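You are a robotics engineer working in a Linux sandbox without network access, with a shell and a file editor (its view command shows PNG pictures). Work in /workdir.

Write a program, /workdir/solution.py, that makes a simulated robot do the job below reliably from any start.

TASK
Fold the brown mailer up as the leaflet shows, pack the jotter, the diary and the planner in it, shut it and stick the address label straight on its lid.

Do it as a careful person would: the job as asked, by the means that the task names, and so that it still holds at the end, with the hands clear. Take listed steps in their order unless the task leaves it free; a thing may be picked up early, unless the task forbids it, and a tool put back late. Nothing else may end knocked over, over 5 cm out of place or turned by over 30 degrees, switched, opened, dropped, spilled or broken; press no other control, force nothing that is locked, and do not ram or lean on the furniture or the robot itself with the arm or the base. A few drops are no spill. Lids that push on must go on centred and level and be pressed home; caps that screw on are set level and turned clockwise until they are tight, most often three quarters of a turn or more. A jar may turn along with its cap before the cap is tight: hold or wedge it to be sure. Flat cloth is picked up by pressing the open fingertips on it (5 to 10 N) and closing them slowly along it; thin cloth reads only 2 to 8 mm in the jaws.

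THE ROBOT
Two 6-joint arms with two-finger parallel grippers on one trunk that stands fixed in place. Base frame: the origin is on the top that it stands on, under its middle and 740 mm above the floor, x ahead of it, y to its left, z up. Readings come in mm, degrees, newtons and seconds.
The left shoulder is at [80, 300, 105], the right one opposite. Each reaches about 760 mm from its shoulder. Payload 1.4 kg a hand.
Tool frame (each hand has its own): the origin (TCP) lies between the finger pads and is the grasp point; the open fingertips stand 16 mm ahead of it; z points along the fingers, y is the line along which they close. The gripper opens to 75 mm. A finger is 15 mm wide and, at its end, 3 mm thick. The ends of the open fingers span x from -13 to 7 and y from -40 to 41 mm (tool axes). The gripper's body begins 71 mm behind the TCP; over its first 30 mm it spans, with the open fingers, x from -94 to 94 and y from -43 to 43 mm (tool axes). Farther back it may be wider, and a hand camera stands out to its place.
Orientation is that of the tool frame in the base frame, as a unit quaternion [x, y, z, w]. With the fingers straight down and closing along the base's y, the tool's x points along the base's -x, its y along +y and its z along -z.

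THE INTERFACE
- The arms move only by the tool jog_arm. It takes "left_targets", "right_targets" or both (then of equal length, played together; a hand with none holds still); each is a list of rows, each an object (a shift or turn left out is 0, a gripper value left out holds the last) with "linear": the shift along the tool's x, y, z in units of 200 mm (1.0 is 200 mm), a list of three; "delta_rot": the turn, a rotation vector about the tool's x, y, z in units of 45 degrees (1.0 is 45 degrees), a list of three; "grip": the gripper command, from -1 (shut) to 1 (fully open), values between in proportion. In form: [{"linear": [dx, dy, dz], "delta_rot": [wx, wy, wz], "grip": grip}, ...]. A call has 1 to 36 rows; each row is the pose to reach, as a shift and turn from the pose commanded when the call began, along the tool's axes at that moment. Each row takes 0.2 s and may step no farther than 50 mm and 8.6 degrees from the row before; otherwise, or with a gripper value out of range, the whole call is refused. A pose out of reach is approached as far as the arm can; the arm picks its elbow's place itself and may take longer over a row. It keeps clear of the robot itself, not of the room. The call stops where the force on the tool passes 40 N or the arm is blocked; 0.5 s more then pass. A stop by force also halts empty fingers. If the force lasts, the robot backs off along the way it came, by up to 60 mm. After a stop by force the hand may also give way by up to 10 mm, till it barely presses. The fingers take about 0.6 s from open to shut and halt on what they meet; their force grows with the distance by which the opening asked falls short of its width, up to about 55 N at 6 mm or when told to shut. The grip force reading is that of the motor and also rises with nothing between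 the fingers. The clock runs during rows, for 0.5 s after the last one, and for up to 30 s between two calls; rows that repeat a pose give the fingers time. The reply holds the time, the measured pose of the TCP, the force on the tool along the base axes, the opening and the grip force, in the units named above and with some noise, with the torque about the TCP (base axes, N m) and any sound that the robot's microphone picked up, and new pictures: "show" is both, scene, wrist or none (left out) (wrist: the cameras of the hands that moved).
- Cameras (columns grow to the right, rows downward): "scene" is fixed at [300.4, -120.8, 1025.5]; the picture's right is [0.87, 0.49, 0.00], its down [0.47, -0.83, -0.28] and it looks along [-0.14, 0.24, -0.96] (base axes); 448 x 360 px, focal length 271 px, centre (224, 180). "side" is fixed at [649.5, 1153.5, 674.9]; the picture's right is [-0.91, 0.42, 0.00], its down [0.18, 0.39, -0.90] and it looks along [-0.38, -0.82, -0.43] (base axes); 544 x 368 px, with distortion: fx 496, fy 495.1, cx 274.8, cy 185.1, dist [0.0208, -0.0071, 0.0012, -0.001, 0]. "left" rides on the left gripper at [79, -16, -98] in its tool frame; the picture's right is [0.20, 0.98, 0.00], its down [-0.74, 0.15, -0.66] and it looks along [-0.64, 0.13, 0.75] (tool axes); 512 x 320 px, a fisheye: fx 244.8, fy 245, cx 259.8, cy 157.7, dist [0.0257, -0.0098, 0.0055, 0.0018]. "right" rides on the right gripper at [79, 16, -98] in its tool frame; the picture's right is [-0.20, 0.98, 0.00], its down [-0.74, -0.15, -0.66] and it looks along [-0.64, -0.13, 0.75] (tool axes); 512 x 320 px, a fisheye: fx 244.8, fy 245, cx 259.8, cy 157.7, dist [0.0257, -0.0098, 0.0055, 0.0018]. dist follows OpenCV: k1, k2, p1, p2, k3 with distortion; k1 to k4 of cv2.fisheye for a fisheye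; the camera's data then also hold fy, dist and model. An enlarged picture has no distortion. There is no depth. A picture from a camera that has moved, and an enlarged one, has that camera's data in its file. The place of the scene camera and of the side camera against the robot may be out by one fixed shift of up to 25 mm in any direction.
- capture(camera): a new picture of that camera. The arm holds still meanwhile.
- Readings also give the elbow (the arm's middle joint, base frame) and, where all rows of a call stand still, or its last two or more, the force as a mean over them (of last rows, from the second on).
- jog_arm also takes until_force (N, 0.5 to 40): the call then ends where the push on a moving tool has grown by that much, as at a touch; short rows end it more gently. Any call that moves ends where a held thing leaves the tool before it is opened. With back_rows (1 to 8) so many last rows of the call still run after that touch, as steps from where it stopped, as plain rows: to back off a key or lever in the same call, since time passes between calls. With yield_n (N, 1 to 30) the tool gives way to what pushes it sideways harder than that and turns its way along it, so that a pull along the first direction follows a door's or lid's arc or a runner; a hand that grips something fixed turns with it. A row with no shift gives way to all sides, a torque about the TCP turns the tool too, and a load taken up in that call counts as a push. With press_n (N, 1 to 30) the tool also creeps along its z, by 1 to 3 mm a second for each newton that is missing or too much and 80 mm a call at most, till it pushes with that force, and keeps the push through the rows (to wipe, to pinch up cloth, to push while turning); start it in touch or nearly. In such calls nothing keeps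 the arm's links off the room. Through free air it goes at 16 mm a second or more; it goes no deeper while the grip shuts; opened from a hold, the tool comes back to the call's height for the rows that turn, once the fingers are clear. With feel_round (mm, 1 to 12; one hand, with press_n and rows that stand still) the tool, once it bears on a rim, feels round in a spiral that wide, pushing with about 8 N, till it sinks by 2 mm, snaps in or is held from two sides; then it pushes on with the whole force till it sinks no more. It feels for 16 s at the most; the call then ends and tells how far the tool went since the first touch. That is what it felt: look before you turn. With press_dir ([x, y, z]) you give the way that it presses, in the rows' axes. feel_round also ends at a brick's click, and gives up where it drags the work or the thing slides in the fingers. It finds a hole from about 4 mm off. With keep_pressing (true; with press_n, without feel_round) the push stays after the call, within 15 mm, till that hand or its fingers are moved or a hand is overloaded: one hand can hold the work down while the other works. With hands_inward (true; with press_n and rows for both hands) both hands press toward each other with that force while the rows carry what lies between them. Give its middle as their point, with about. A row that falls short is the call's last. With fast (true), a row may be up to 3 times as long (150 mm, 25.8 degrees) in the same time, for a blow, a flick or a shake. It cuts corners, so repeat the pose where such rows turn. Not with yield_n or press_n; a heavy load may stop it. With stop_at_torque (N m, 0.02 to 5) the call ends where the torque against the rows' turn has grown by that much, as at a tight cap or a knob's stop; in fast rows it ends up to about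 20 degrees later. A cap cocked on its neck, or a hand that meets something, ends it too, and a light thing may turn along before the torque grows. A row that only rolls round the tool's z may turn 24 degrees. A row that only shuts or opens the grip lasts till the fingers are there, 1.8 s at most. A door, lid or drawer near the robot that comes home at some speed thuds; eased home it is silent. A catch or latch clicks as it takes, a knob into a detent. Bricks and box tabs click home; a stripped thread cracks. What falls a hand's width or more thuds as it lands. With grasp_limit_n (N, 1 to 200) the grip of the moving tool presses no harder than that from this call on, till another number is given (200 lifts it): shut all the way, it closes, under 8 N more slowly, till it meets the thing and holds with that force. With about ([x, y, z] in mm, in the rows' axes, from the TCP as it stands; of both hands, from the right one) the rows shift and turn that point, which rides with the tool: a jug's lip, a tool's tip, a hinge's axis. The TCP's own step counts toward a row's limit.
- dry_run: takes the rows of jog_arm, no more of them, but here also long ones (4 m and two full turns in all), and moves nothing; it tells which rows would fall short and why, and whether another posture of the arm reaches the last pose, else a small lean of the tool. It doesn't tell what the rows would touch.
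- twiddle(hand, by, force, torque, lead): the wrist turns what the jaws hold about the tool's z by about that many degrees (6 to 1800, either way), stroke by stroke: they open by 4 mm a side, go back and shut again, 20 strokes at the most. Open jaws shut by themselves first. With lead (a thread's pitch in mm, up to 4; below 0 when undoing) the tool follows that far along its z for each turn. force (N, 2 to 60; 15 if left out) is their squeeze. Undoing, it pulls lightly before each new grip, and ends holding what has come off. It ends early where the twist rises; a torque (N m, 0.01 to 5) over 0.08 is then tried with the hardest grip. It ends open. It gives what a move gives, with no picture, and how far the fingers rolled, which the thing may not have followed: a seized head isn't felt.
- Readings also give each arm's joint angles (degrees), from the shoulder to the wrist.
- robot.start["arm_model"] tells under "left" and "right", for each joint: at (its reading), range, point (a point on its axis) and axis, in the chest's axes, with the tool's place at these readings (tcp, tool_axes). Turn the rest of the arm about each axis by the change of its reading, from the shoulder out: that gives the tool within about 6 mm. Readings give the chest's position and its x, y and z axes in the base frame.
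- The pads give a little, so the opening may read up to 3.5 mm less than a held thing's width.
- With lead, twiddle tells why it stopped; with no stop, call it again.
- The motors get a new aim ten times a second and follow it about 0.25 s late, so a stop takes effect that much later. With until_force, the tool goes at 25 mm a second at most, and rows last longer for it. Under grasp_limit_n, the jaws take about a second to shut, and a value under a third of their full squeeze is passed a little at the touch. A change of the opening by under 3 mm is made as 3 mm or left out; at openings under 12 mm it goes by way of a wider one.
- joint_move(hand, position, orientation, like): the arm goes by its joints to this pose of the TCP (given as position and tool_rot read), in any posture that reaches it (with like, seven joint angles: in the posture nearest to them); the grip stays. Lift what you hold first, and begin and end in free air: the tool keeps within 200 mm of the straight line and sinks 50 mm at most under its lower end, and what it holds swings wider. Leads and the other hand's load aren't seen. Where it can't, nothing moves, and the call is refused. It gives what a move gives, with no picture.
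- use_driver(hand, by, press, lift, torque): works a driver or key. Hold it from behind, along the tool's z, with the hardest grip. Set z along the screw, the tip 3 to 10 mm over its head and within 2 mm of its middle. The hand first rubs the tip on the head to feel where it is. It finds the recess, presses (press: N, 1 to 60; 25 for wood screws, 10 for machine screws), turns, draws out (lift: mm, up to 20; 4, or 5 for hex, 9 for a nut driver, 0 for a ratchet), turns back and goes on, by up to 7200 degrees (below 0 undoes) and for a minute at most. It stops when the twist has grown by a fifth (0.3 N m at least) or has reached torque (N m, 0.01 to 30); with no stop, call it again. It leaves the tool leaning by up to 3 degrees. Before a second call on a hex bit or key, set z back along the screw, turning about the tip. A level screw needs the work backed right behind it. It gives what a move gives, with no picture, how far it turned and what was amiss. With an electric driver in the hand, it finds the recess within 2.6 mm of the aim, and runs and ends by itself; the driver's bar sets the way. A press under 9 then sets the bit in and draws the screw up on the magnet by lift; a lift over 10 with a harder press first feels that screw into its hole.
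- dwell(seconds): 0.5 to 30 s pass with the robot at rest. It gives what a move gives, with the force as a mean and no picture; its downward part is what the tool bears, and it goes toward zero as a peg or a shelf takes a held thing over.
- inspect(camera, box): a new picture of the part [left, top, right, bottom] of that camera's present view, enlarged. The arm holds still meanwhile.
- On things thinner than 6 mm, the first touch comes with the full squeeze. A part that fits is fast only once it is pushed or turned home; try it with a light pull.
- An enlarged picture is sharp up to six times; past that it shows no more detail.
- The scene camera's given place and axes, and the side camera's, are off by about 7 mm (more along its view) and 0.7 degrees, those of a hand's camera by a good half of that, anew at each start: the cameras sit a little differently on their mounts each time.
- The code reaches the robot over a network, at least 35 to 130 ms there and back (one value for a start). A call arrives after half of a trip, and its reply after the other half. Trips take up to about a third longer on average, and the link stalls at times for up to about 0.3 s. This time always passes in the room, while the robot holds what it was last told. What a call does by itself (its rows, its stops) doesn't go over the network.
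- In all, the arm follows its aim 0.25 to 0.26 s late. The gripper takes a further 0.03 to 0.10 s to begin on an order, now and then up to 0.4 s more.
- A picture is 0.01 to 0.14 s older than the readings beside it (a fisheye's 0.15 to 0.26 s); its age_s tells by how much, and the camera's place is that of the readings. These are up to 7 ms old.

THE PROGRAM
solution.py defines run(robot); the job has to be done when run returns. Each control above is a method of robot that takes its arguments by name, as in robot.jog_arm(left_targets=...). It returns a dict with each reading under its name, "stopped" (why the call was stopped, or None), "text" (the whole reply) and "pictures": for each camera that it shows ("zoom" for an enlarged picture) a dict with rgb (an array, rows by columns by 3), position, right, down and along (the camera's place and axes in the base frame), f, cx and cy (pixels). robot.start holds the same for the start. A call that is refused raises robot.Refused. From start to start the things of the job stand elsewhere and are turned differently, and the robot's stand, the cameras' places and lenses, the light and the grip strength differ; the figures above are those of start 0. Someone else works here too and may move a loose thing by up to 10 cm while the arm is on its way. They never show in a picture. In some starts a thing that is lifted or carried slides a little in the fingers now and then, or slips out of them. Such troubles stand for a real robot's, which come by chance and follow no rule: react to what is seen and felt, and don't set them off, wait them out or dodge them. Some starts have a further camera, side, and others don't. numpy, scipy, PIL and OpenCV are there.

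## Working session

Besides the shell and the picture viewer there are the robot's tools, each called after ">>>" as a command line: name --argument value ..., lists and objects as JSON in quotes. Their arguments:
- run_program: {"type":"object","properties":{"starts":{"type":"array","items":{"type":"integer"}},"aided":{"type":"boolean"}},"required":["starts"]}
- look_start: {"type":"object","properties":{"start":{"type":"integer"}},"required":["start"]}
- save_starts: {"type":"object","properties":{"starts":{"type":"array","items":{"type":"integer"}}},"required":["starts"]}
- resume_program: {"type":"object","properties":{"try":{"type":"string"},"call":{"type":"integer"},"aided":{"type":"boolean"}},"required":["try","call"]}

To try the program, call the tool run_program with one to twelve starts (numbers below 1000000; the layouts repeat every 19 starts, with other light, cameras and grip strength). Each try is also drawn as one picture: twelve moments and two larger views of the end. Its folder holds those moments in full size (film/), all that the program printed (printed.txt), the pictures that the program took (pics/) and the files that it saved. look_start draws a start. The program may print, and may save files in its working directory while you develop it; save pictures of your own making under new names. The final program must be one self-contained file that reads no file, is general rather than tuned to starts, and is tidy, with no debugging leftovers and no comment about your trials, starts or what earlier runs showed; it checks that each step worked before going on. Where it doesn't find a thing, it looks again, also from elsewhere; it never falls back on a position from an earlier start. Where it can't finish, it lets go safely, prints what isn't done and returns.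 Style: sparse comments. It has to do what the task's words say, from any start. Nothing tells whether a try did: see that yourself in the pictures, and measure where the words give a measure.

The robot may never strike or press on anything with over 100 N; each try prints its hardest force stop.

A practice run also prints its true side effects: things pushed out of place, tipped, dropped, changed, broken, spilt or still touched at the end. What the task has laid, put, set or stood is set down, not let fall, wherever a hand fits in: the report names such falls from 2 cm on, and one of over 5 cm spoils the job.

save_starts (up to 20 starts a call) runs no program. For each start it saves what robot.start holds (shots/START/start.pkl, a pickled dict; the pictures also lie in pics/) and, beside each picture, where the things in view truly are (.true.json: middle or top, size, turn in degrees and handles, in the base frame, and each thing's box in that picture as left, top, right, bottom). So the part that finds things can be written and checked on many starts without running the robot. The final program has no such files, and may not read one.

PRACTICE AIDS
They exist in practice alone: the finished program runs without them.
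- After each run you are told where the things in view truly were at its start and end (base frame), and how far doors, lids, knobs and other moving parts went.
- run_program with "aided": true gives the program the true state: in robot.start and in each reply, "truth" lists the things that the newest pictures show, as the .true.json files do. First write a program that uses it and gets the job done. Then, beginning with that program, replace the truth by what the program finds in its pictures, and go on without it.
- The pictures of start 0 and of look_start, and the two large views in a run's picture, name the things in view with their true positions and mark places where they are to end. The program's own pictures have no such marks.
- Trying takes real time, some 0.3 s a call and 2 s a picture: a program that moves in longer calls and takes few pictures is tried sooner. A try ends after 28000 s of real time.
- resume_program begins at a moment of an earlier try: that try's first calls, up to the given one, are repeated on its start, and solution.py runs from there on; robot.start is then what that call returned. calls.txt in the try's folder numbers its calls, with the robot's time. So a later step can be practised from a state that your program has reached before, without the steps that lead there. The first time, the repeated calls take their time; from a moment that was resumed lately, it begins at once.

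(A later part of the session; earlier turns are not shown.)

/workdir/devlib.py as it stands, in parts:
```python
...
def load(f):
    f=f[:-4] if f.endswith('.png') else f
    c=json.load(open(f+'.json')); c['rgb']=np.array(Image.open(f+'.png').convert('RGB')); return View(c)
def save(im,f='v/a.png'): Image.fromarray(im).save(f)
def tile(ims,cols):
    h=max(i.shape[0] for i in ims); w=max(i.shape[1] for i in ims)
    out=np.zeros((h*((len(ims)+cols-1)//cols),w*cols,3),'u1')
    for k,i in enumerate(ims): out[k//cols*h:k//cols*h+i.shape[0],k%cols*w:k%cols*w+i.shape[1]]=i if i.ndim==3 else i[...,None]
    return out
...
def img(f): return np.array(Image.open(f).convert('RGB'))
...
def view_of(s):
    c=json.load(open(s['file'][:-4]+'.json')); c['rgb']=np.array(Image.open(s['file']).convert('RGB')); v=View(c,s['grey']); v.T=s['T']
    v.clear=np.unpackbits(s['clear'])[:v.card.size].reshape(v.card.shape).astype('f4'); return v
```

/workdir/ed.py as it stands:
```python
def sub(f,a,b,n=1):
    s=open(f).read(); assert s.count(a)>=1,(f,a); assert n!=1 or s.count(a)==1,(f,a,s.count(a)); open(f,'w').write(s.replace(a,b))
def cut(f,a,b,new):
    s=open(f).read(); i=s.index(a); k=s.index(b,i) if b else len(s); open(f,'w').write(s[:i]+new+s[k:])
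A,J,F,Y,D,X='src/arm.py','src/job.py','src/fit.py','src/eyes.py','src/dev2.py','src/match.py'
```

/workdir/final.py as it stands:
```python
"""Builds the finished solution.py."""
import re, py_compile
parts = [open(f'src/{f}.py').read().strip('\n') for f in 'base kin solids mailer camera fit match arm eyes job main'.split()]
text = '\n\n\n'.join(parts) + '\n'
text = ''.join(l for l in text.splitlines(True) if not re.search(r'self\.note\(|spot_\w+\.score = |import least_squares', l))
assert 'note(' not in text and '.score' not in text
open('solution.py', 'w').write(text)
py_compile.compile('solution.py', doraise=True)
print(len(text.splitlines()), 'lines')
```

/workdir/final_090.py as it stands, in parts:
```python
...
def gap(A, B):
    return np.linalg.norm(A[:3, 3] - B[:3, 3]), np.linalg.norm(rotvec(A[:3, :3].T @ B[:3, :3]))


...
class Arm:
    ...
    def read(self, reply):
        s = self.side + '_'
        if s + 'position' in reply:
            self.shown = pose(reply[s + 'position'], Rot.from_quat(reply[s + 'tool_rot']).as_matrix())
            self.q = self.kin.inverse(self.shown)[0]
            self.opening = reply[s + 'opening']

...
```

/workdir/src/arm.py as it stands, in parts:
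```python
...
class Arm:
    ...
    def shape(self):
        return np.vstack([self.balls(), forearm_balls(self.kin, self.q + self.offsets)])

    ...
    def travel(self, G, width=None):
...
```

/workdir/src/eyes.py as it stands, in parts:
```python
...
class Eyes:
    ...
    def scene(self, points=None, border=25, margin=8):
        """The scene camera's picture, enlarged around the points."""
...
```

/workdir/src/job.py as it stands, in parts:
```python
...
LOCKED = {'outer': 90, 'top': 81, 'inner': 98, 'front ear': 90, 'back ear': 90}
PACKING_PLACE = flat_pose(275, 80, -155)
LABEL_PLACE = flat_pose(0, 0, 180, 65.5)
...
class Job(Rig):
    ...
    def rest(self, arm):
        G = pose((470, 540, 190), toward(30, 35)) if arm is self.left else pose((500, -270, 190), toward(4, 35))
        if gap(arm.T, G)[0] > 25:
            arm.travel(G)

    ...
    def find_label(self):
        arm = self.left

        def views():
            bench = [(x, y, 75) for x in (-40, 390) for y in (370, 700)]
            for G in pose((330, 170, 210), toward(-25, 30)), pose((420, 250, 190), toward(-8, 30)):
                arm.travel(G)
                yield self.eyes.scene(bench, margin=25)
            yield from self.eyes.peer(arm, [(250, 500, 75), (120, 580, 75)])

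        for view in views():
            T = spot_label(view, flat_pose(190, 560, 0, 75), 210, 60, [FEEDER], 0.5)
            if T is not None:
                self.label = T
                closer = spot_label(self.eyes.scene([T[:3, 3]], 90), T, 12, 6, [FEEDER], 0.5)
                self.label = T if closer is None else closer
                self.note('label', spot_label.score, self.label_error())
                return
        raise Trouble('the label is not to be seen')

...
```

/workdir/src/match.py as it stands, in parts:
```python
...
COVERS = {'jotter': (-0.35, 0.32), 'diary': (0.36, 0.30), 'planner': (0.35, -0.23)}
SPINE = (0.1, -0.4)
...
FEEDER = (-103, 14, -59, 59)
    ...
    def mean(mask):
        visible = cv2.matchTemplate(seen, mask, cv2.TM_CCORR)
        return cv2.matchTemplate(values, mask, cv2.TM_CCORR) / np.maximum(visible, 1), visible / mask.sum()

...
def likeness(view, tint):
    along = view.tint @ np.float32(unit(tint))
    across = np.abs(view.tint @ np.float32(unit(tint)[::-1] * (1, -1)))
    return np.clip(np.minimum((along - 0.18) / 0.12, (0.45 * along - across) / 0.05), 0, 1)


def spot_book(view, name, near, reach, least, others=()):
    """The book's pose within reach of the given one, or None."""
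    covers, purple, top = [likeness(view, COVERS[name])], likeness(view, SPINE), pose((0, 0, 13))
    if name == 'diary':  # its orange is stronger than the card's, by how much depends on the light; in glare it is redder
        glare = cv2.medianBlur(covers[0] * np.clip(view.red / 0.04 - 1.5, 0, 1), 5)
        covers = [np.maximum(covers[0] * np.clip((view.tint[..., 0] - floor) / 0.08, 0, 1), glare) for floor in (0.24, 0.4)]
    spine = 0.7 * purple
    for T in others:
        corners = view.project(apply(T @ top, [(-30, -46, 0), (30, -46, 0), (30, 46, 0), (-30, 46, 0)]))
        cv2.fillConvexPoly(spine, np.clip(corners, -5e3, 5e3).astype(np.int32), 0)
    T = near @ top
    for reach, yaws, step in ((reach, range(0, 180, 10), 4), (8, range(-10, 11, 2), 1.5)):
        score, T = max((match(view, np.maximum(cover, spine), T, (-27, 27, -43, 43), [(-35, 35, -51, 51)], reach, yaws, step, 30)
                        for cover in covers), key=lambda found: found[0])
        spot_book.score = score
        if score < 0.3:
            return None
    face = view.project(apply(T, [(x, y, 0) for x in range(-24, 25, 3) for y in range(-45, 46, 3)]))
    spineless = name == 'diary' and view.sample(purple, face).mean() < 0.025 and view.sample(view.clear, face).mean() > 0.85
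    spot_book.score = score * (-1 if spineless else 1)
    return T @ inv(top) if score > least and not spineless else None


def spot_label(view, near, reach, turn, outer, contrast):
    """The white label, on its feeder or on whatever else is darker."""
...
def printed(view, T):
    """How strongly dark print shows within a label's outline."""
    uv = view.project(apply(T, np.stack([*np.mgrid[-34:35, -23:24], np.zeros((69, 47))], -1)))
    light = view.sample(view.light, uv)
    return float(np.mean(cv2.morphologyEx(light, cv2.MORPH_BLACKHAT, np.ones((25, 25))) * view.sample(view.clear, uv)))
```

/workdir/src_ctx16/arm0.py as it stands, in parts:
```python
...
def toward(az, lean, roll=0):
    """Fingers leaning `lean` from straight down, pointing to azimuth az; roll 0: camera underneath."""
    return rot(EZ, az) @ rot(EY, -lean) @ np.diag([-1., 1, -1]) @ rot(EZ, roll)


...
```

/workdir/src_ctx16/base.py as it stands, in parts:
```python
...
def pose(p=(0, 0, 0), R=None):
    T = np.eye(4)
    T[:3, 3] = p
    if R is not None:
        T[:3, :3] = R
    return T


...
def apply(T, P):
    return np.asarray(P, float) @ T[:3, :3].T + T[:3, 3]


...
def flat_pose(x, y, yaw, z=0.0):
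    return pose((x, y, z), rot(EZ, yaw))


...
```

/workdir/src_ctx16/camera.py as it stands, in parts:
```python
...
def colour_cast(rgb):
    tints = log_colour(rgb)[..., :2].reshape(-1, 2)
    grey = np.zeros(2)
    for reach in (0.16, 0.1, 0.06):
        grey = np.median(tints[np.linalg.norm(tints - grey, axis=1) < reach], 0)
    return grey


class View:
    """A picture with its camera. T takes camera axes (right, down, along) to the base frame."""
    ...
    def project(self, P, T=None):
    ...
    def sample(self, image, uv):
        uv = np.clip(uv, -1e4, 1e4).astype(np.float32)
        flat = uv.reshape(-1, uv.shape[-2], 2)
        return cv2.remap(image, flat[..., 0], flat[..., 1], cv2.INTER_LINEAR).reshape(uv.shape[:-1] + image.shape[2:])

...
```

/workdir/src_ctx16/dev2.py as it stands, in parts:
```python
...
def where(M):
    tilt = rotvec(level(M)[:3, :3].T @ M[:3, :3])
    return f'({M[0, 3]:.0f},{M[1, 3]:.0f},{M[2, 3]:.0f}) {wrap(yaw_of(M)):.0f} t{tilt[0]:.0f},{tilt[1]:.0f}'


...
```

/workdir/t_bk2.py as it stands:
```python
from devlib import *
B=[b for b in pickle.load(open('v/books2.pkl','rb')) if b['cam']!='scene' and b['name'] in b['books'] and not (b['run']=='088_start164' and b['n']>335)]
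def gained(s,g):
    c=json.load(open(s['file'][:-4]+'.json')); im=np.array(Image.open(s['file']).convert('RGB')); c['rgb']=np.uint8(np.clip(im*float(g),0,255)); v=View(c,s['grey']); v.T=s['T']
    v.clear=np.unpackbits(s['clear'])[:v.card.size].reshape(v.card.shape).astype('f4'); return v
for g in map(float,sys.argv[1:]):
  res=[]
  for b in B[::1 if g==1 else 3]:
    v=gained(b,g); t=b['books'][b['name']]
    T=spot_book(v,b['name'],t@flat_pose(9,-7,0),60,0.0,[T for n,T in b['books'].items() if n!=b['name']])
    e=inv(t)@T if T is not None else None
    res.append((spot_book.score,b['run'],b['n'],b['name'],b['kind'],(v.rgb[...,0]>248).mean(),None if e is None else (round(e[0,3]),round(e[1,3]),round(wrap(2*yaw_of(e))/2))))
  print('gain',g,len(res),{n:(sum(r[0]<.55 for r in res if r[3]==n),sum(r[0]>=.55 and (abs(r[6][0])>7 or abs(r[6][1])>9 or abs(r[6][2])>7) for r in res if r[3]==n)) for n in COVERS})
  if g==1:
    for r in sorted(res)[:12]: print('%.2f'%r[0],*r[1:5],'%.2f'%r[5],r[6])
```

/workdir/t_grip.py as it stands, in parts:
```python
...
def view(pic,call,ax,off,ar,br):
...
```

View /workdir/v/a.png

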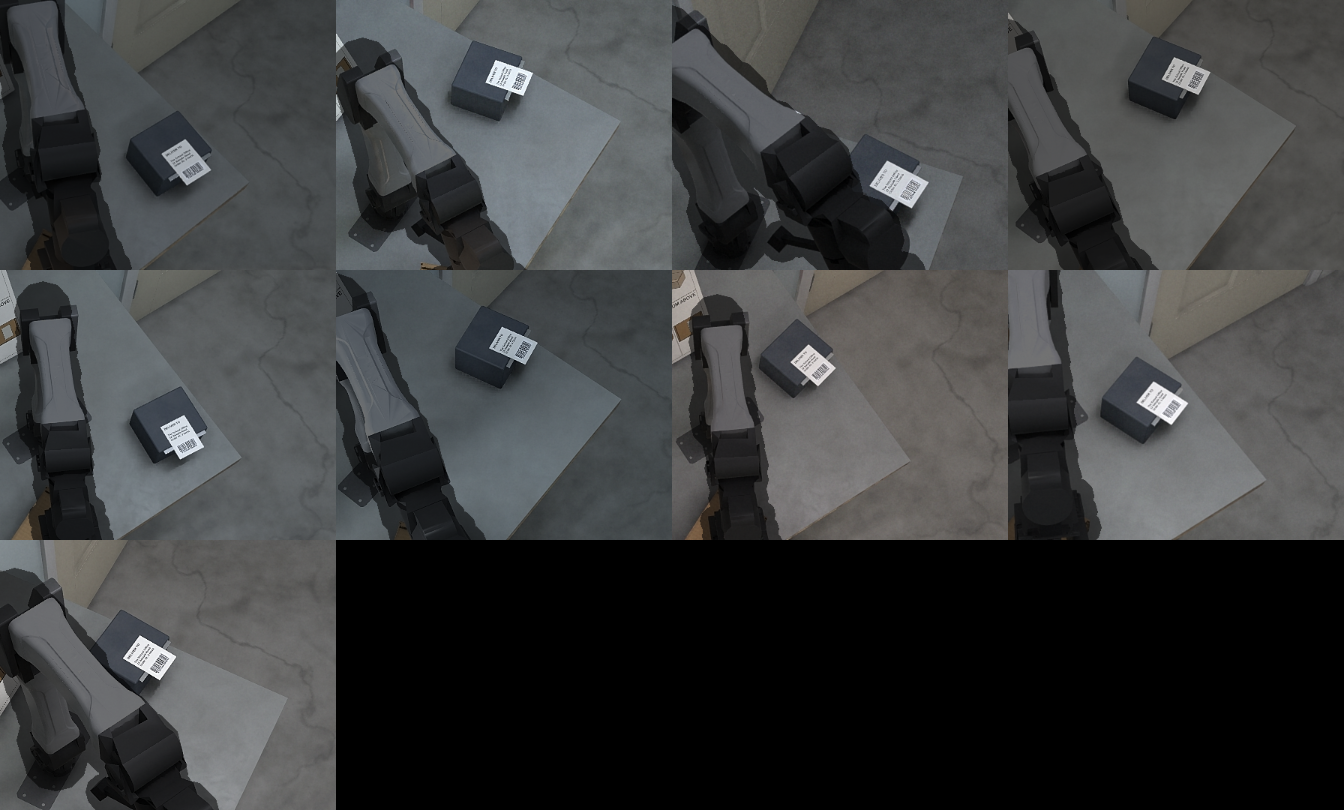

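```bash
cd /workdir && python3 t_bk2.py 1 1.6 2.2 2.8 2>&1 | grep gain; python3 - <<'E'
from ed import *
sub(J,"""            for G in pose((330, 170, 210), toward(-25, 30)), pose((420, 250, 190), toward(-8, 30)):
                arm.travel(G)
                yield self.eyes.scene(bench, margin=25)
""","""            for G in pose((330, 170, 210), toward(-25, 30)), LEFT_REST, pose((420, 250, 190), toward(-8, 30)):
                arm.travel(G)
                yield self.eyes.scene(bench, margin=12)
""")
sub(J,"""            T = spot_label(view, flat_pose(190, 560, 0, 75), 210, 60, [FEEDER], 0.5)
            if T is not None:
""","""            T = spot_label(view, flat_pose(190, 560, 0, 75), 210, 60, [FEEDER], 0.5)
            if T is not None and printed(view, T) > 0.05:
""")
sub(J,"""        G = pose((470, 540, 190), toward(30, 35)) if arm is self.left else pose((500, -270, 190), toward(4, 35))
""","""        G = LEFT_REST if arm is self.left else RIGHT_REST
""")
sub(J,"""PACKING_PLACE = flat""","""LEFT_REST, RIGHT_REST = pose((470, 540, 190), toward(30, 35)), pose((500, -270, 190), toward(4, 35))
PACKING_PLACE = flat""")
sub(X,"""    covers, purple, top = [likeness(view, COVERS[name])], likeness(view, SPINE), pose((0, 0, 13))
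""","""    plain, purple, top = likeness(view, COVERS[name]), likeness(view, SPINE), pose((0, 0, 13))
    covers = [plain]
""")
sub(X,"""        glare = cv2.medianBlur(covers[0] * np.clip(view.red / 0.04 - 1.5, 0, 1), 5)
        covers = [np.maximum(covers[0] * np.clip((view.tint[..., 0] - floor) / 0.08, 0, 1), glare) for floor in (0.24, 0.4)]
""","""        glare = cv2.medianBlur(plain * np.clip(view.red / 0.04 - 1.5, 0, 1), 5)
        covers = [np.maximum(plain * np.clip((view.tint[..., 0] - floor) / 0.08, 0, 1), glare) for floor in (0.24, 0.4)]
    if name == 'planner':  # glare fades its pink, as far as to white
        pale = view.rgb[..., ::2].min(2).astype(int)
        covers += [np.maximum(plain, cv2.medianBlur(np.uint8((pale > 232) & (pale - view.rgb[..., 1] > floor)), 3)) for floor in (5, -4)]
""")
sub(X,"""    spineless = name == 'diary' and view.sample(purple, face).mean() < 0.025 and view.sample(view.clear, face).mean() > 0.85
""","""    doubtful = view.sample(view.clear, face).mean() > 0.85 if name == 'diary' else view.sample(plain, face).mean() < 0.15
    spineless = doubtful and view.sample(purple, face).mean() < 0.025
""")
E
python3 t_bk2.py 1 1.6 2.2 2.8 2>&1 | grep gain
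cat > e1.py <<'E'
from devlib import *
d='runs/091_start188/pics/'
ims=[]
for n in ('384_right','390_right','396_right','398_right','404_right','407_right','420_right','426_right','434_right','445_right','453_right','388_scene','394_scene','413_zoom','450_scene'):
  out=[]
  for gain in (1,1.1,1.25):
    c=json.load(open(d+n+'.json')); c['rgb']=np.uint8(np.clip(img(d+n+'.png')*float(gain),0,255))
    v=View(c,colour_cast(img(d+'000_'+('right' if 'right' in n else 'scene')+'.png')))
    T=spot_book(v,'planner',flat_pose(170,-90,0),440,0.35)
    out.append('%.2f %s'%(spot_book.score,T is not None and where(T)[:-5]))
    if gain==1:
        im=v.rgb.copy()
        if T is not None: cv2.polylines(im,[v.project(apply(T,[(-27,-42,16),(27,-42,16),(27,42,16),(-27,42,16)])).astype('i4')],True,(0,160,0),1)
        ims.append(cv2.resize(im,(330,int(330*im.shape[0]/im.shape[1])))[:210])
  print(n,*out,sep=' | ')
save(tile(ims,4))
E
python3 e1.py
```

```text
gain 1.0 433 {'jotter': (np.int64(0), 2), 'diary': (np.int64(0), 7), 'planner': (np.int64(0), 15)}
gain 1.6 145 {'jotter': (np.int64(0), 1), 'diary': (np.int64(2), np.int64(2)), 'planner': (np.int64(8), np.int64(8))}
gain 2.2 145 {'jotter': (np.int64(8), np.int64(2)), 'diary': (np.int64(6), np.int64(4)), 'planner': (np.int64(33), np.int64(5))}
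gain 2.8 145 {'jotter': (np.int64(24), np.int64(1)), 'diary': (np.int64(7), np.int64(7)), 'planner': (np.int64(54), np.int64(0))}
gain 1.0 433 {'jotter': (np.int64(0), 2), 'diary': (np.int64(0), 7), 'planner': (np.int64(0), 16)}
gain 1.6 145 {'jotter': (np.int64(0), 1), 'diary': (np.int64(2), np.int64(2)), 'planner': (np.int64(4), np.int64(7))}
gain 2.2 145 {'jotter': (np.int64(8), np.int64(2)), 'diary': (np.int64(6), np.int64(4)), 'planner': (np.int64(25), np.int64(7))}
gain 2.8 145 {'jotter': (np.int64(24), np.int64(1)), 'diary': (np.int64(7), np.int64(7)), 'planner': (np.int64(43), np.int64(5))}
384_right | 0.92 (304,-420,0) 4 | 0.64 (304,-418,0) 4 | -0.73 False
390_right | 0.81 (309,-420,0) 4 | 0.81 (302,-418,0) -2 | 0.45 (302,-375,0) 116
396_right | 0.84 (308,-419,0) 4 | 0.80 (304,-419,0) 4 | 0.59 (294,-405,0) 96
398_right | 0.86 (305,-420,0) 4 | 0.79 (300,-416,0) -6 | 0.38 (303,-416,0) 172
404_right | 0.82 (304,-426,0) 4 | -0.59 False | -0.56 False
407_right | 0.80 (307,-422,0) 8 | 0.78 (300,-418,0) -2 | -0.41 False
420_right | 0.80 (282,-430,0) 2 | 0.70 (280,-428,0) -2 | -0.50 False
426_right | 0.78 (295,-444,0) 6 | 0.50 (301,-433,0) 16 | -0.57 False
434_right | 0.80 (300,-365,0) 6 | 0.78 (298,-365,0) 4 | 0.75 (296,-360,0) -2
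445_right | 0.86 (300,-416,0) 4 | 0.64 (300,-412,0) 4 | -0.69 False
453_right | 0.69 (312,-420,0) 4 | 0.50 (314,-418,0) 8 | -0.44 False
388_scene | 0.59 (323,-395,0) 174 | 0.61 (321,-402,0) 174 | 0.62 (310,-405,0) 112
394_scene | 0.59 (323,-395,0) 174 | 0.61 (321,-402,0) 174 | 0.65 (307,-407,0) 112
413_zoom | 0.38 (300,-418,0) 2 | 0.40 (300,-418,0) 2 | 0.38 (298,-418,0) 2
450_scene | 0.73 (320,-396,0) -2 | -0.73 False | -0.59 False
```

View /workdir/v/a.png

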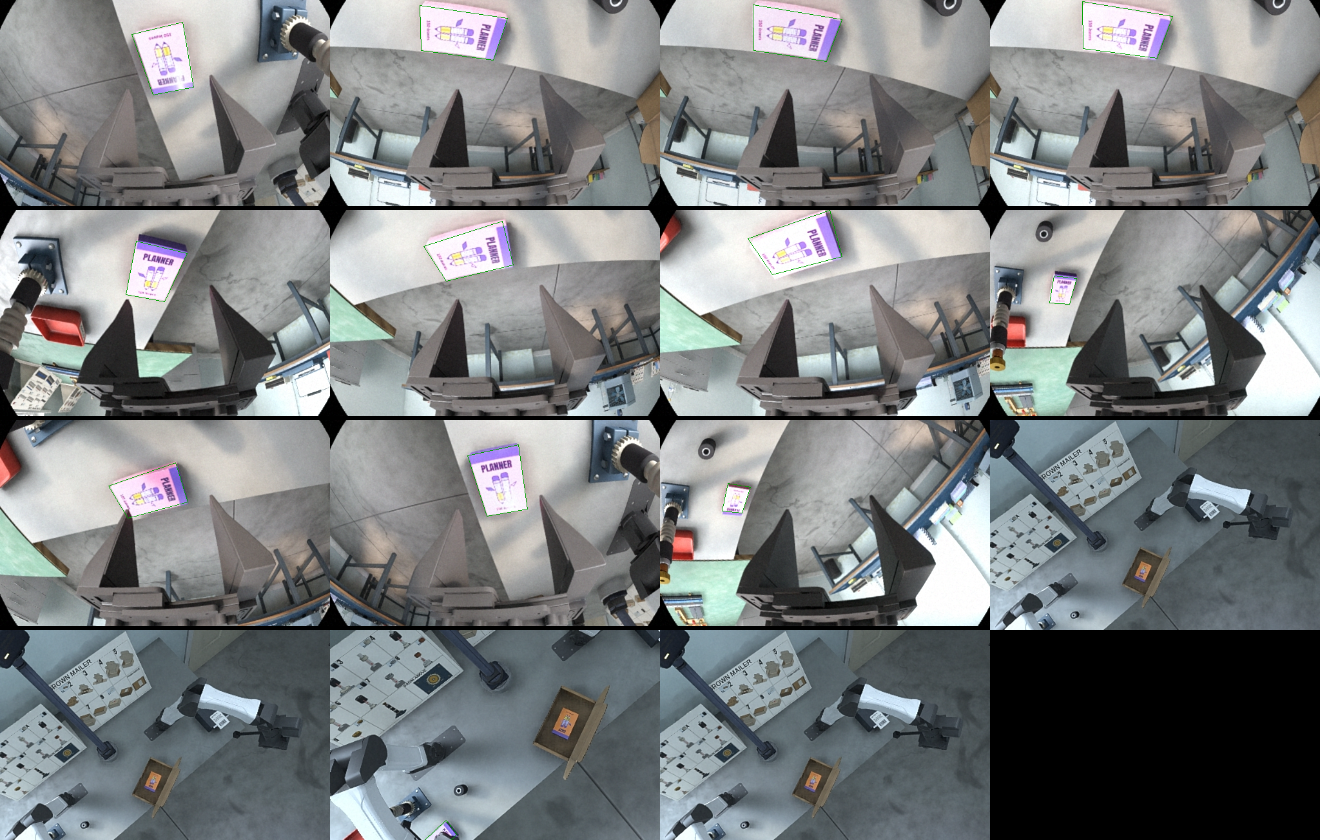

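```bash
cd /workdir && cp src/match.py v/match_both.py && python3 - <<'E'
from ed import *
sub(X,"""    if name == 'planner':  # glare fades its pink, as far as to white
        pale = view.rgb[..., ::2].min(2).astype(int)
        covers += [np.maximum(plain, cv2.medianBlur(np.uint8((pale > 232) & (pale - view.rgb[..., 1] > floor)), 3)) for floor in (5, -4)]
""","""    else:  # glare fades a cover almost to white
        rgb = np.float32(cv2.medianBlur(view.rgb, 3))
        excess = rgb[..., ::2].min(2) - rgb[..., 1] if name == 'planner' else rgb[..., 1] - rgb[..., ::2].max(2) - 10
        covers.append(np.maximum(plain, (rgb.max(2) > 235) & (excess > 4)))
""")
E
python3 t_bk2.py 1 1.6 2.2 2.8 2>&1 | grep gain; python3 e1.py
```

```text
gain 1.0 433 {'jotter': (np.int64(0), 2), 'diary': (np.int64(0), 7), 'planner': (np.int64(0), 15)}
gain 1.6 145 {'jotter': (np.int64(0), 1), 'diary': (np.int64(2), np.int64(2)), 'planner': (np.int64(5), np.int64(9))}
gain 2.2 145 {'jotter': (np.int64(3), np.int64(1)), 'diary': (np.int64(6), np.int64(4)), 'planner': (np.int64(22), np.int64(9))}
gain 2.8 145 {'jotter': (np.int64(21), np.int64(1)), 'diary': (np.int64(7), np.int64(7)), 'planner': (np.int64(40), np.int64(6))}
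384_right | 0.94 (304,-420,0) 4 | 0.88 (304,-420,0) 4 | 0.76 (304,-418,0) 4
390_right | 0.81 (309,-420,0) 4 | 0.76 (308,-420,0) 6 | 0.69 (308,-417,0) -180
396_right | 0.82 (308,-419,0) 4 | 0.79 (308,-420,0) 6 | 0.76 (307,-419,0) -180
398_right | 0.81 (309,-420,0) 4 | 0.75 (308,-420,0) 6 | 0.72 (306,-418,0) 178
404_right | 0.84 (304,-428,0) 4 | 0.72 (304,-422,0) 4 | 0.72 (305,-420,0) 6
407_right | 0.79 (308,-420,0) 4 | 0.74 (305,-421,0) 4 | 0.67 (307,-417,0) 12
420_right | 0.78 (284,-433,0) 4 | 0.72 (285,-430,0) 0 | 0.48 (280,-417,0) 94
426_right | 0.79 (294,-445,0) 6 | 0.70 (293,-434,0) 6 | 0.54 (288,-417,0) 98
434_right | 0.80 (300,-364,0) 4 | 0.79 (300,-366,0) 4 | 0.73 (300,-365,0) 2
445_right | 0.89 (300,-416,0) 4 | 0.85 (300,-415,0) 4 | 0.51 (302,-441,0) 2
453_right | 0.72 (312,-420,0) 4 | 0.49 (319,-451,0) 86 | 0.29 False
388_scene | 0.60 (322,-396,0) -4 | 0.55 (320,-395,0) 166 | 0.49 (327,-394,0) 12
394_scene | 0.59 (322,-394,0) -4 | 0.56 (322,-398,0) -2 | 0.42 (327,-382,0) 50
413_zoom | 0.28 False | 0.25 False | 0.25 False
450_scene | 0.72 (320,-401,0) 2 | -0.67 False | 0.25 False
```

```bash
cd /workdir && cat > e2.py <<'E'
from devlib import *
old={}; exec(open('final_090.py').read(),old)
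B=[b for b in pickle.load(open('v/books2.pkl','rb')) if b['cam']=='scene']
print(len(B)); diff=0
for b in B[::2]:
    v=view_of(b)
    for name in ('jotter','planner'):
        if name!=b['name']: continue
        a=old['spot_book'](v,name,flat_pose(170,-90,0),440,0.35); T=spot_book(v,name,flat_pose(170,-90,0),440,0.35)
        if (a is None)!=(T is None) or a is not None and gap(a,T)[0]>4:
            diff+=1; print(b['run'],b['n'],name,a is not None and where(a),T is not None and where(T),'%.2f'%spot_book.score,name in b['books'] and where(b['books'][name]))
print('differences',diff)
E
timeout 500 python3 e2.py; sed -n 45,72p src/match.py
```

```text
458
differences 0
def spot_book(view, name, near, reach, least, others=()):
    """The book's pose within reach of the given one, or None."""
    plain, purple, top = likeness(view, COVERS[name]), likeness(view, SPINE), pose((0, 0, 13))
    covers = [plain]
    if name == 'diary':  # its orange is stronger than the card's, by how much depends on the light; in glare it is redder
        glare = cv2.medianBlur(plain * np.clip(view.red / 0.04 - 1.5, 0, 1), 5)
        covers = [np.maximum(plain * np.clip((view.tint[..., 0] - floor) / 0.08, 0, 1), glare) for floor in (0.24, 0.4)]
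    else:  # glare fades a cover almost to white
        rgb = np.float32(cv2.medianBlur(view.rgb, 3))
        excess = rgb[..., ::2].min(2) - rgb[..., 1] if name == 'planner' else rgb[..., 1] - rgb[..., ::2].max(2) - 10
        covers.append(np.maximum(plain, (rgb.max(2) > 235) & (excess > 4)))
    spine = 0.7 * purple
    for T in others:
        corners = view.project(apply(T @ top, [(-30, -46, 0), (30, -46, 0), (30, 46, 0), (-30, 46, 0)]))
        cv2.fillConvexPoly(spine, np.clip(corners, -5e3, 5e3).astype(np.int32), 0)
    T = near @ top
    for reach, yaws, step in ((reach, range(0, 180, 10), 4), (8, range(-10, 11, 2), 1.5)):
        score, T = max((match(view, np.maximum(cover, spine), T, (-27, 27, -43, 43), [(-35, 35, -51, 51)], reach, yaws, step, 30)
                        for cover in covers), key=lambda found: found[0])
        spot_book.score = score
        if score < 0.3:
            return None
    face = view.project(apply(T, [(x, y, 0) for x in range(-24, 25, 3) for y in range(-45, 46, 3)]))
    doubtful = view.sample(view.clear, face).mean() > 0.85 if name == 'diary' else view.sample(plain, face).mean() < 0.15
    spineless = doubtful and view.sample(purple, face).mean() < 0.025
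    spot_book.score = score * (-1 if spineless else 1)
    return T @ inv(top) if score > least and not spineless else None
```

```bash
cd /workdir && python3 - <<'E'
from ed import *
sub(X,"""    covers = [plain]
    if name == 'diary':""","""    if name == 'diary':""")
sub(X,"covers.append(np.maximum(plain, (rgb.max(2) > 235) & (excess > 4)))","covers = [plain, np.maximum(plain, (rgb.max(2) > 235) & (excess > 4))]")
E
python3 e1.py | head -2; python3 final.py && cp solution.py final_092.py
```

```text
384_right | 0.94 (304,-420,0) 4 | 0.88 (304,-420,0) 4 | 0.76 (304,-418,0) 4
390_right | 0.81 (309,-420,0) 4 | 0.76 (308,-420,0) 6 | 0.69 (308,-417,0) -180
2007 lines
```

>>> run_program --starts '[187,188,195,196,197,198,199,200,201,202,203,204]'

```text
start 187: the program ran to its end; ended at 1448 s after 531 calls; force stops 0; side effects: none; picture: runs/092_start187/film.png
truly, at the start (base frame, mm): brown mailer middle [215.0, 157.0, 2.0], turned 88.0 degrees; jotter middle [292.0, -185.0, 8.0], turned 91.0 degrees; brown mailer inside top [211.0, 157.0, 3.0], turned 88.0 degrees; diary middle [171.0, -195.0, 8.0], turned 84.0 degrees; planner middle [55.0, -119.0, 8.0], turned 73.0 degrees; address label middle [317.0, 451.0, 75.0], turned 78.0 degrees; brown mailer right front ear middle [310.0, 274.0, 2.0], turned to -0.0 degrees (shut 90.0, open 0.0); spare roller middle [258.0, -350.0, 17.0], turned 90.0 degrees; brown mailer front wall middle [306.0, 153.0, 2.0], turned to 0.0 degrees (shut 90.0, open 0.0); brown mailer right outer wall middle [220.0, 288.0, 2.0], turned to -0.0 degrees (shut 90.0, open 0.0); brown mailer right wall top middle [222.0, 324.0, 2.0], turned to 0.0 degrees (shut 90.0, open 0.0); brown mailer right inner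 wall middle [223.0, 359.0, 2.0], turned to 0.0 degrees (shut 90.0, open 0.0); label feeder middle [275.0, 459.0, 38.0], turned 78.0 degrees; spindle nut middle [198.0, -500.0, 191.0], turned 90.0 degrees; rubber roller middle [198.0, -500.0, 53.0], turned 90.0 degrees; brown mailer right back ear middle [130.0, 282.0, 2.0], turned to 0.0 degrees (shut 90.0, open 0.0)
truly, at the end (base frame, mm): brown mailer middle [234.0, 96.0, 2.0], turned 149.0 degrees; jotter middle [236.0, 99.0, 11.0], turned 58.0 degrees; brown mailer inside top [232.0, 92.0, 3.0], turned 149.0 degrees; diary middle [239.0, 98.0, 26.0], turned -121.0 degrees; planner middle [236.0, 101.0, 42.0], turned -121.0 degrees; address label middle [233.0, 98.0, 66.0], turned -31.0 degrees; label feeder middle [275.0, 459.0, 38.0], turned 78.0 degrees; spindle nut middle [198.0, -500.0, 191.0], turned 90.0 degrees; brown mailer left back ear middle [299.0, 19.0, 32.0], turned to 89.5 degrees (shut 90.0, open 0.0); brown mailer left wall top middle [315.0, 47.0, 67.0], turned to 83.5 degrees (shut 90.0, open 0.0); brown mailer left outer wall middle [318.0, 45.0, 34.0], turned to 89.6 degrees (shut 90.0, open 0.0); brown mailer left inner wall middle [312.0, 49.0, 35.0], turned to 95.8 degrees (shut 90.0, open 0.0); brown mailer left lid wing middle [303.0, 53.0, 41.0], turned to 103.0 degrees (shut 90.0, open 0.0); brown mailer left front ear middle [332.0, 75.0, 33.0], turned to 89.5 degrees (shut 90.0, open 0.0)
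truly, parts that move: brown mailer right front ear turns from 90 (shut) to 0 (open) degrees: -0 at the start, -34.6 to 163.5 on the way, 89.5 at the end; brown mailer front wall turns from 90 (shut) to 0 (open) degrees: 0 at the start, 0 to 149.9 on the way, 89.4 at the end; brown mailer right outer wall turns from 90 (shut) to 0 (open) degrees: -0 at the start, -0 to 90.6 on the way, 89.6 at the end; brown mailer right wall top turns from 90 (shut) to 0 (open) degrees: 0 at the start, -0.1 to 81.6 on the way, 81.6 at the end; brown mailer right inner wall turns from 90 (shut) to 0 (open) degrees: 0 at the start, 0 to 107.5 on the way, 97.7 at the end; brown mailer right back ear turns from 90 (shut) to 0 (open) degrees: 0 at the start, -14.9 to 164.5 on the way, 89.5 at the end; brown mailer left inner wall turns from 90 (shut) to 0 (open) degrees: 0 at the start, 0 to 111.9 on the way, 95.8 at the end; brown mailer left front ear turns from 90 (shut) to 0 (open) degrees: -0 at the start, -34.6 to 162.6 on the way, 89.5 at the end
The mailer is folded, packed, shut and labelled.

start 188: the program ran to its end; ended at 1418 s after 526 calls; force stops 0; side effects: none; picture: runs/092_start188/film.png
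truly, at the start (base frame, mm): brown mailer middle [219.0, 159.0, 2.0], turned 95.0 degrees; jotter middle [280.0, -141.0, 8.0], turned 99.0 degrees; brown mailer inside top [215.0, 159.0, 3.0], turned 95.0 degrees; diary middle [164.0, -113.0, 8.0], turned 58.0 degrees; planner middle [12.0, -161.0, 8.0], turned 81.0 degrees; address label middle [240.0, 514.0, 75.0], turned 90.0 degrees; brown mailer right front ear middle [297.0, 288.0, 2.0], turned to -0.0 degrees (shut 90.0, open 0.0); brown mailer front wall middle [310.0, 167.0, 2.0], turned to 0.0 degrees (shut 90.0, open 0.0); spare roller middle [208.0, -300.0, 17.0], turned 90.0 degrees; brown mailer right outer wall middle [207.0, 289.0, 2.0], turned to -0.0 degrees (shut 90.0, open 0.0); brown mailer right wall top middle [204.0, 325.0, 2.0], turned to 0.0 degrees (shut 90.0, open 0.0); brown mailer right inner wall middle [200.0, 360.0, 2.0], turned to 0.0 degrees (shut 90.0, open 0.0); rubber roller middle [148.0, -450.0, 145.0], turned 90.0 degrees; brown mailer left front ear middle [320.0, 47.0, 2.0], turned to -0.0 degrees (shut 90.0, open 0.0); worn roller middle [148.0, -450.0, 99.0], turned 90.0 degrees; brown mailer right back ear middle [118.0, 271.0, 2.0], turned to 0.0 degrees (shut 90.0, open 0.0)
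truly, at the end (base frame, mm): brown mailer middle [232.0, 106.0, 2.0], turned 144.0 degrees; brown mailer inside top [230.0, 103.0, 3.0], turned 144.0 degrees; diary middle [231.0, 110.0, 26.0], turned 57.0 degrees; planner middle [233.0, 106.0, 42.0], turned -125.0 degrees; address label middle [232.0, 109.0, 66.0], turned -35.0 degrees; label feeder middle [198.0, 514.0, 38.0], turned 90.0 degrees; spare roller middle [208.0, -300.0, 17.0], turned 90.0 degrees; rubber roller middle [148.0, -450.0, 145.0], turned 90.0 degrees; brown mailer left wall top middle [310.0, 51.0, 67.0], turned to 80.5 degrees (shut 90.0, open 0.0); brown mailer left back ear middle [291.0, 25.0, 32.0], turned to 89.5 degrees (shut 90.0, open 0.0); worn roller middle [148.0, -450.0, 99.0], turned 90.0 degrees; brown mailer left outer wall middle [313.0, 49.0, 34.0], turned to 89.6 degrees (shut 90.0, open 0.0); brown mailer left inner wall middle [307.0, 53.0, 36.0], turned to 98.8 degrees (shut 90.0, open 0.0); brown mailer left lid wing middle [298.0, 58.0, 41.0], turned to 103.1 degrees (shut 90.0, open 0.0); brown mailer left front ear middle [329.0, 78.0, 33.0], turned to 89.5 degrees (shut 90.0, open 0.0)
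truly, parts that move: brown mailer right front ear turns from 90 (shut) to 0 (open) degrees: -0 at the start, -32.5 to 155.2 on the way, 89.5 at the end; brown mailer front wall turns from 90 (shut) to 0 (open) degrees: 0 at the start, 0 to 149.4 on the way, 89.4 at the end; brown mailer right outer wall turns from 90 (shut) to 0 (open) degrees: -0 at the start, -0 to 90.5 on the way, 89.6 at the end; brown mailer right wall top turns from 90 (shut) to 0 (open) degrees: 0 at the start, -0.1 to 81.5 on the way, 81.5 at the end; brown mailer right inner wall turns from 90 (shut) to 0 (open) degrees: 0 at the start, 0 to 108.6 on the way, 97.8 at the end; brown mailer left front ear turns from 90 (shut) to 0 (open) degrees: -0 at the start, -32.5 to 162.3 on the way, 89.5 at the end; brown mailer right back ear turns from 90 (shut) to 0 (open) degrees: 0 at the start, -14 to 156.4 on the way, 89.5 at the end; brown mailer left inner wall turns from 90 (shut) to 0 (open) degrees: 0 at the start, 0 to 99.7 on the way, 98.8 at the end
The mailer is folded, packed, shut and labelled.

start 195: the program ran to its end; ended at 852 s after 334 calls; force stops 3, the hardest at 56 N; side effects: none; picture: runs/092_start195/film.png
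truly, at the start (base frame, mm): brown mailer middle [212.0, 170.0, 2.0], turned 85.0 degrees; jotter middle [317.0, -94.0, 8.0], turned 109.0 degrees; brown mailer inside top [208.0, 170.0, 3.0], turned 85.0 degrees; diary middle [195.0, -138.0, 8.0], turned 87.0 degrees; planner middle [74.0, -103.0, 8.0], turned 85.0 degrees; address label middle [176.0, 510.0, 75.0], turned 111.0 degrees; brown mailer right front ear middle [313.0, 283.0, 2.0], turned to -0.0 degrees (shut 90.0, open 0.0); spare roller middle [258.0, -300.0, 17.0], turned 90.0 degrees; brown mailer front wall middle [303.0, 162.0, 2.0], turned to 0.0 degrees (shut 90.0, open 0.0); brown mailer right outer wall middle [224.0, 300.0, 2.0], turned to -0.0 degrees (shut 90.0, open 0.0); brown mailer right wall top middle [227.0, 336.0, 2.0], turned to 0.0 degrees (shut 90.0, open 0.0); brown mailer right inner wall middle [230.0, 371.0, 2.0], turned to 0.0 degrees (shut 90.0, open 0.0); nylon spacer middle [198.0, -450.0, 122.0], turned 90.0 degrees; rubber roller middle [198.0, -450.0, 145.0], turned 90.0 degrees; worn roller middle [198.0, -450.0, 99.0], turned 90.0 degrees; steel collar middle [198.0, -450.0, 167.0], turned 90.0 degrees
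truly, at the end (base frame, mm): brown mailer middle [266.0, 144.0, 2.0], turned 58.0 degrees; jotter middle [348.0, -225.0, 8.0], turned 179.0 degrees; brown mailer inside top [263.0, 146.0, 3.0], turned 58.0 degrees; diary middle [348.0, -322.0, 8.0], turned 0.0 degrees; planner middle [347.0, -418.0, 8.0], turned 0.0 degrees; address label middle [176.0, 510.0, 75.0], turned 111.0 degrees; spare roller middle [258.0, -300.0, 17.0], turned 90.0 degrees; brown mailer right inner wall middle [374.0, 315.0, 3.0], turned to 0.8 degrees (shut 90.0, open 0.0); brown mailer right wall top middle [355.0, 285.0, 2.0], turned to 0.8 degrees (shut 90.0, open 0.0); brown mailer right lid wing middle [245.0, 289.0, 118.0], turned to 0.2 degrees (shut 90.0, open 0.0); spindle nut middle [198.0, -450.0, 191.0], turned 90.0 degrees; bronze bush middle [198.0, -450.0, 178.0], turned 90.0 degrees; steel collar middle [198.0, -450.0, 167.0], turned 90.0 degrees; rubber roller middle [198.0, -450.0, 145.0], turned 90.0 degrees; nylon spacer middle [198.0, -450.0, 122.0], turned 90.0 degrees; brown mailer right back ear middle [271.0, 283.0, 31.0], turned to -11.4 degrees (shut 90.0, open 0.0)
truly, parts that move: brown mailer right front ear turns from 90 (shut) to 0 (open) degrees: -0 at the start, -29.4 to -0 on the way, -10.8 at the end; brown mailer front wall turns from 90 (shut) to 0 (open) degrees: 0 at the start, 0 to 148.8 on the way, 85.6 at the end; brown mailer right outer wall turns from 90 (shut) to 0 (open) degrees: -0 at the start, -0 to 4.8 on the way, 0.1 at the end; brown mailer right wall top turns from 90 (shut) to 0 (open) degrees: 0 at the start, 0 to 2.1 on the way, 0.8 at the end; brown mailer right inner wall turns from 90 (shut) to 0 (open) degrees: 0 at the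 start, 0 to 1.7 on the way, 0.8 at the end; brown mailer back wall turns from 90 (shut) to 0 (open) degrees: -0 at the start, -1.1 to 148 on the way, 79.5 at the end; brown mailer left outer wall turns from 90 (shut) to 0 (open) degrees: -0 at the start, -0.7 to 90.8 on the way, 2.1 at the end; brown mailer left front ear turns from 90 (shut) to 0 (open) degrees: -0 at the start, -29.4 to 161.8 on the way, 27.9 at the end
Stopped: the tabs of a side wall do not click home. Not done: folding the side walls, packing the books, shutting the lid, sticking the label on.

start 196: the program ran to its end; ended at 1498 s after 551 calls; force stops 0; side effects: none; picture: runs/092_start196/film.png
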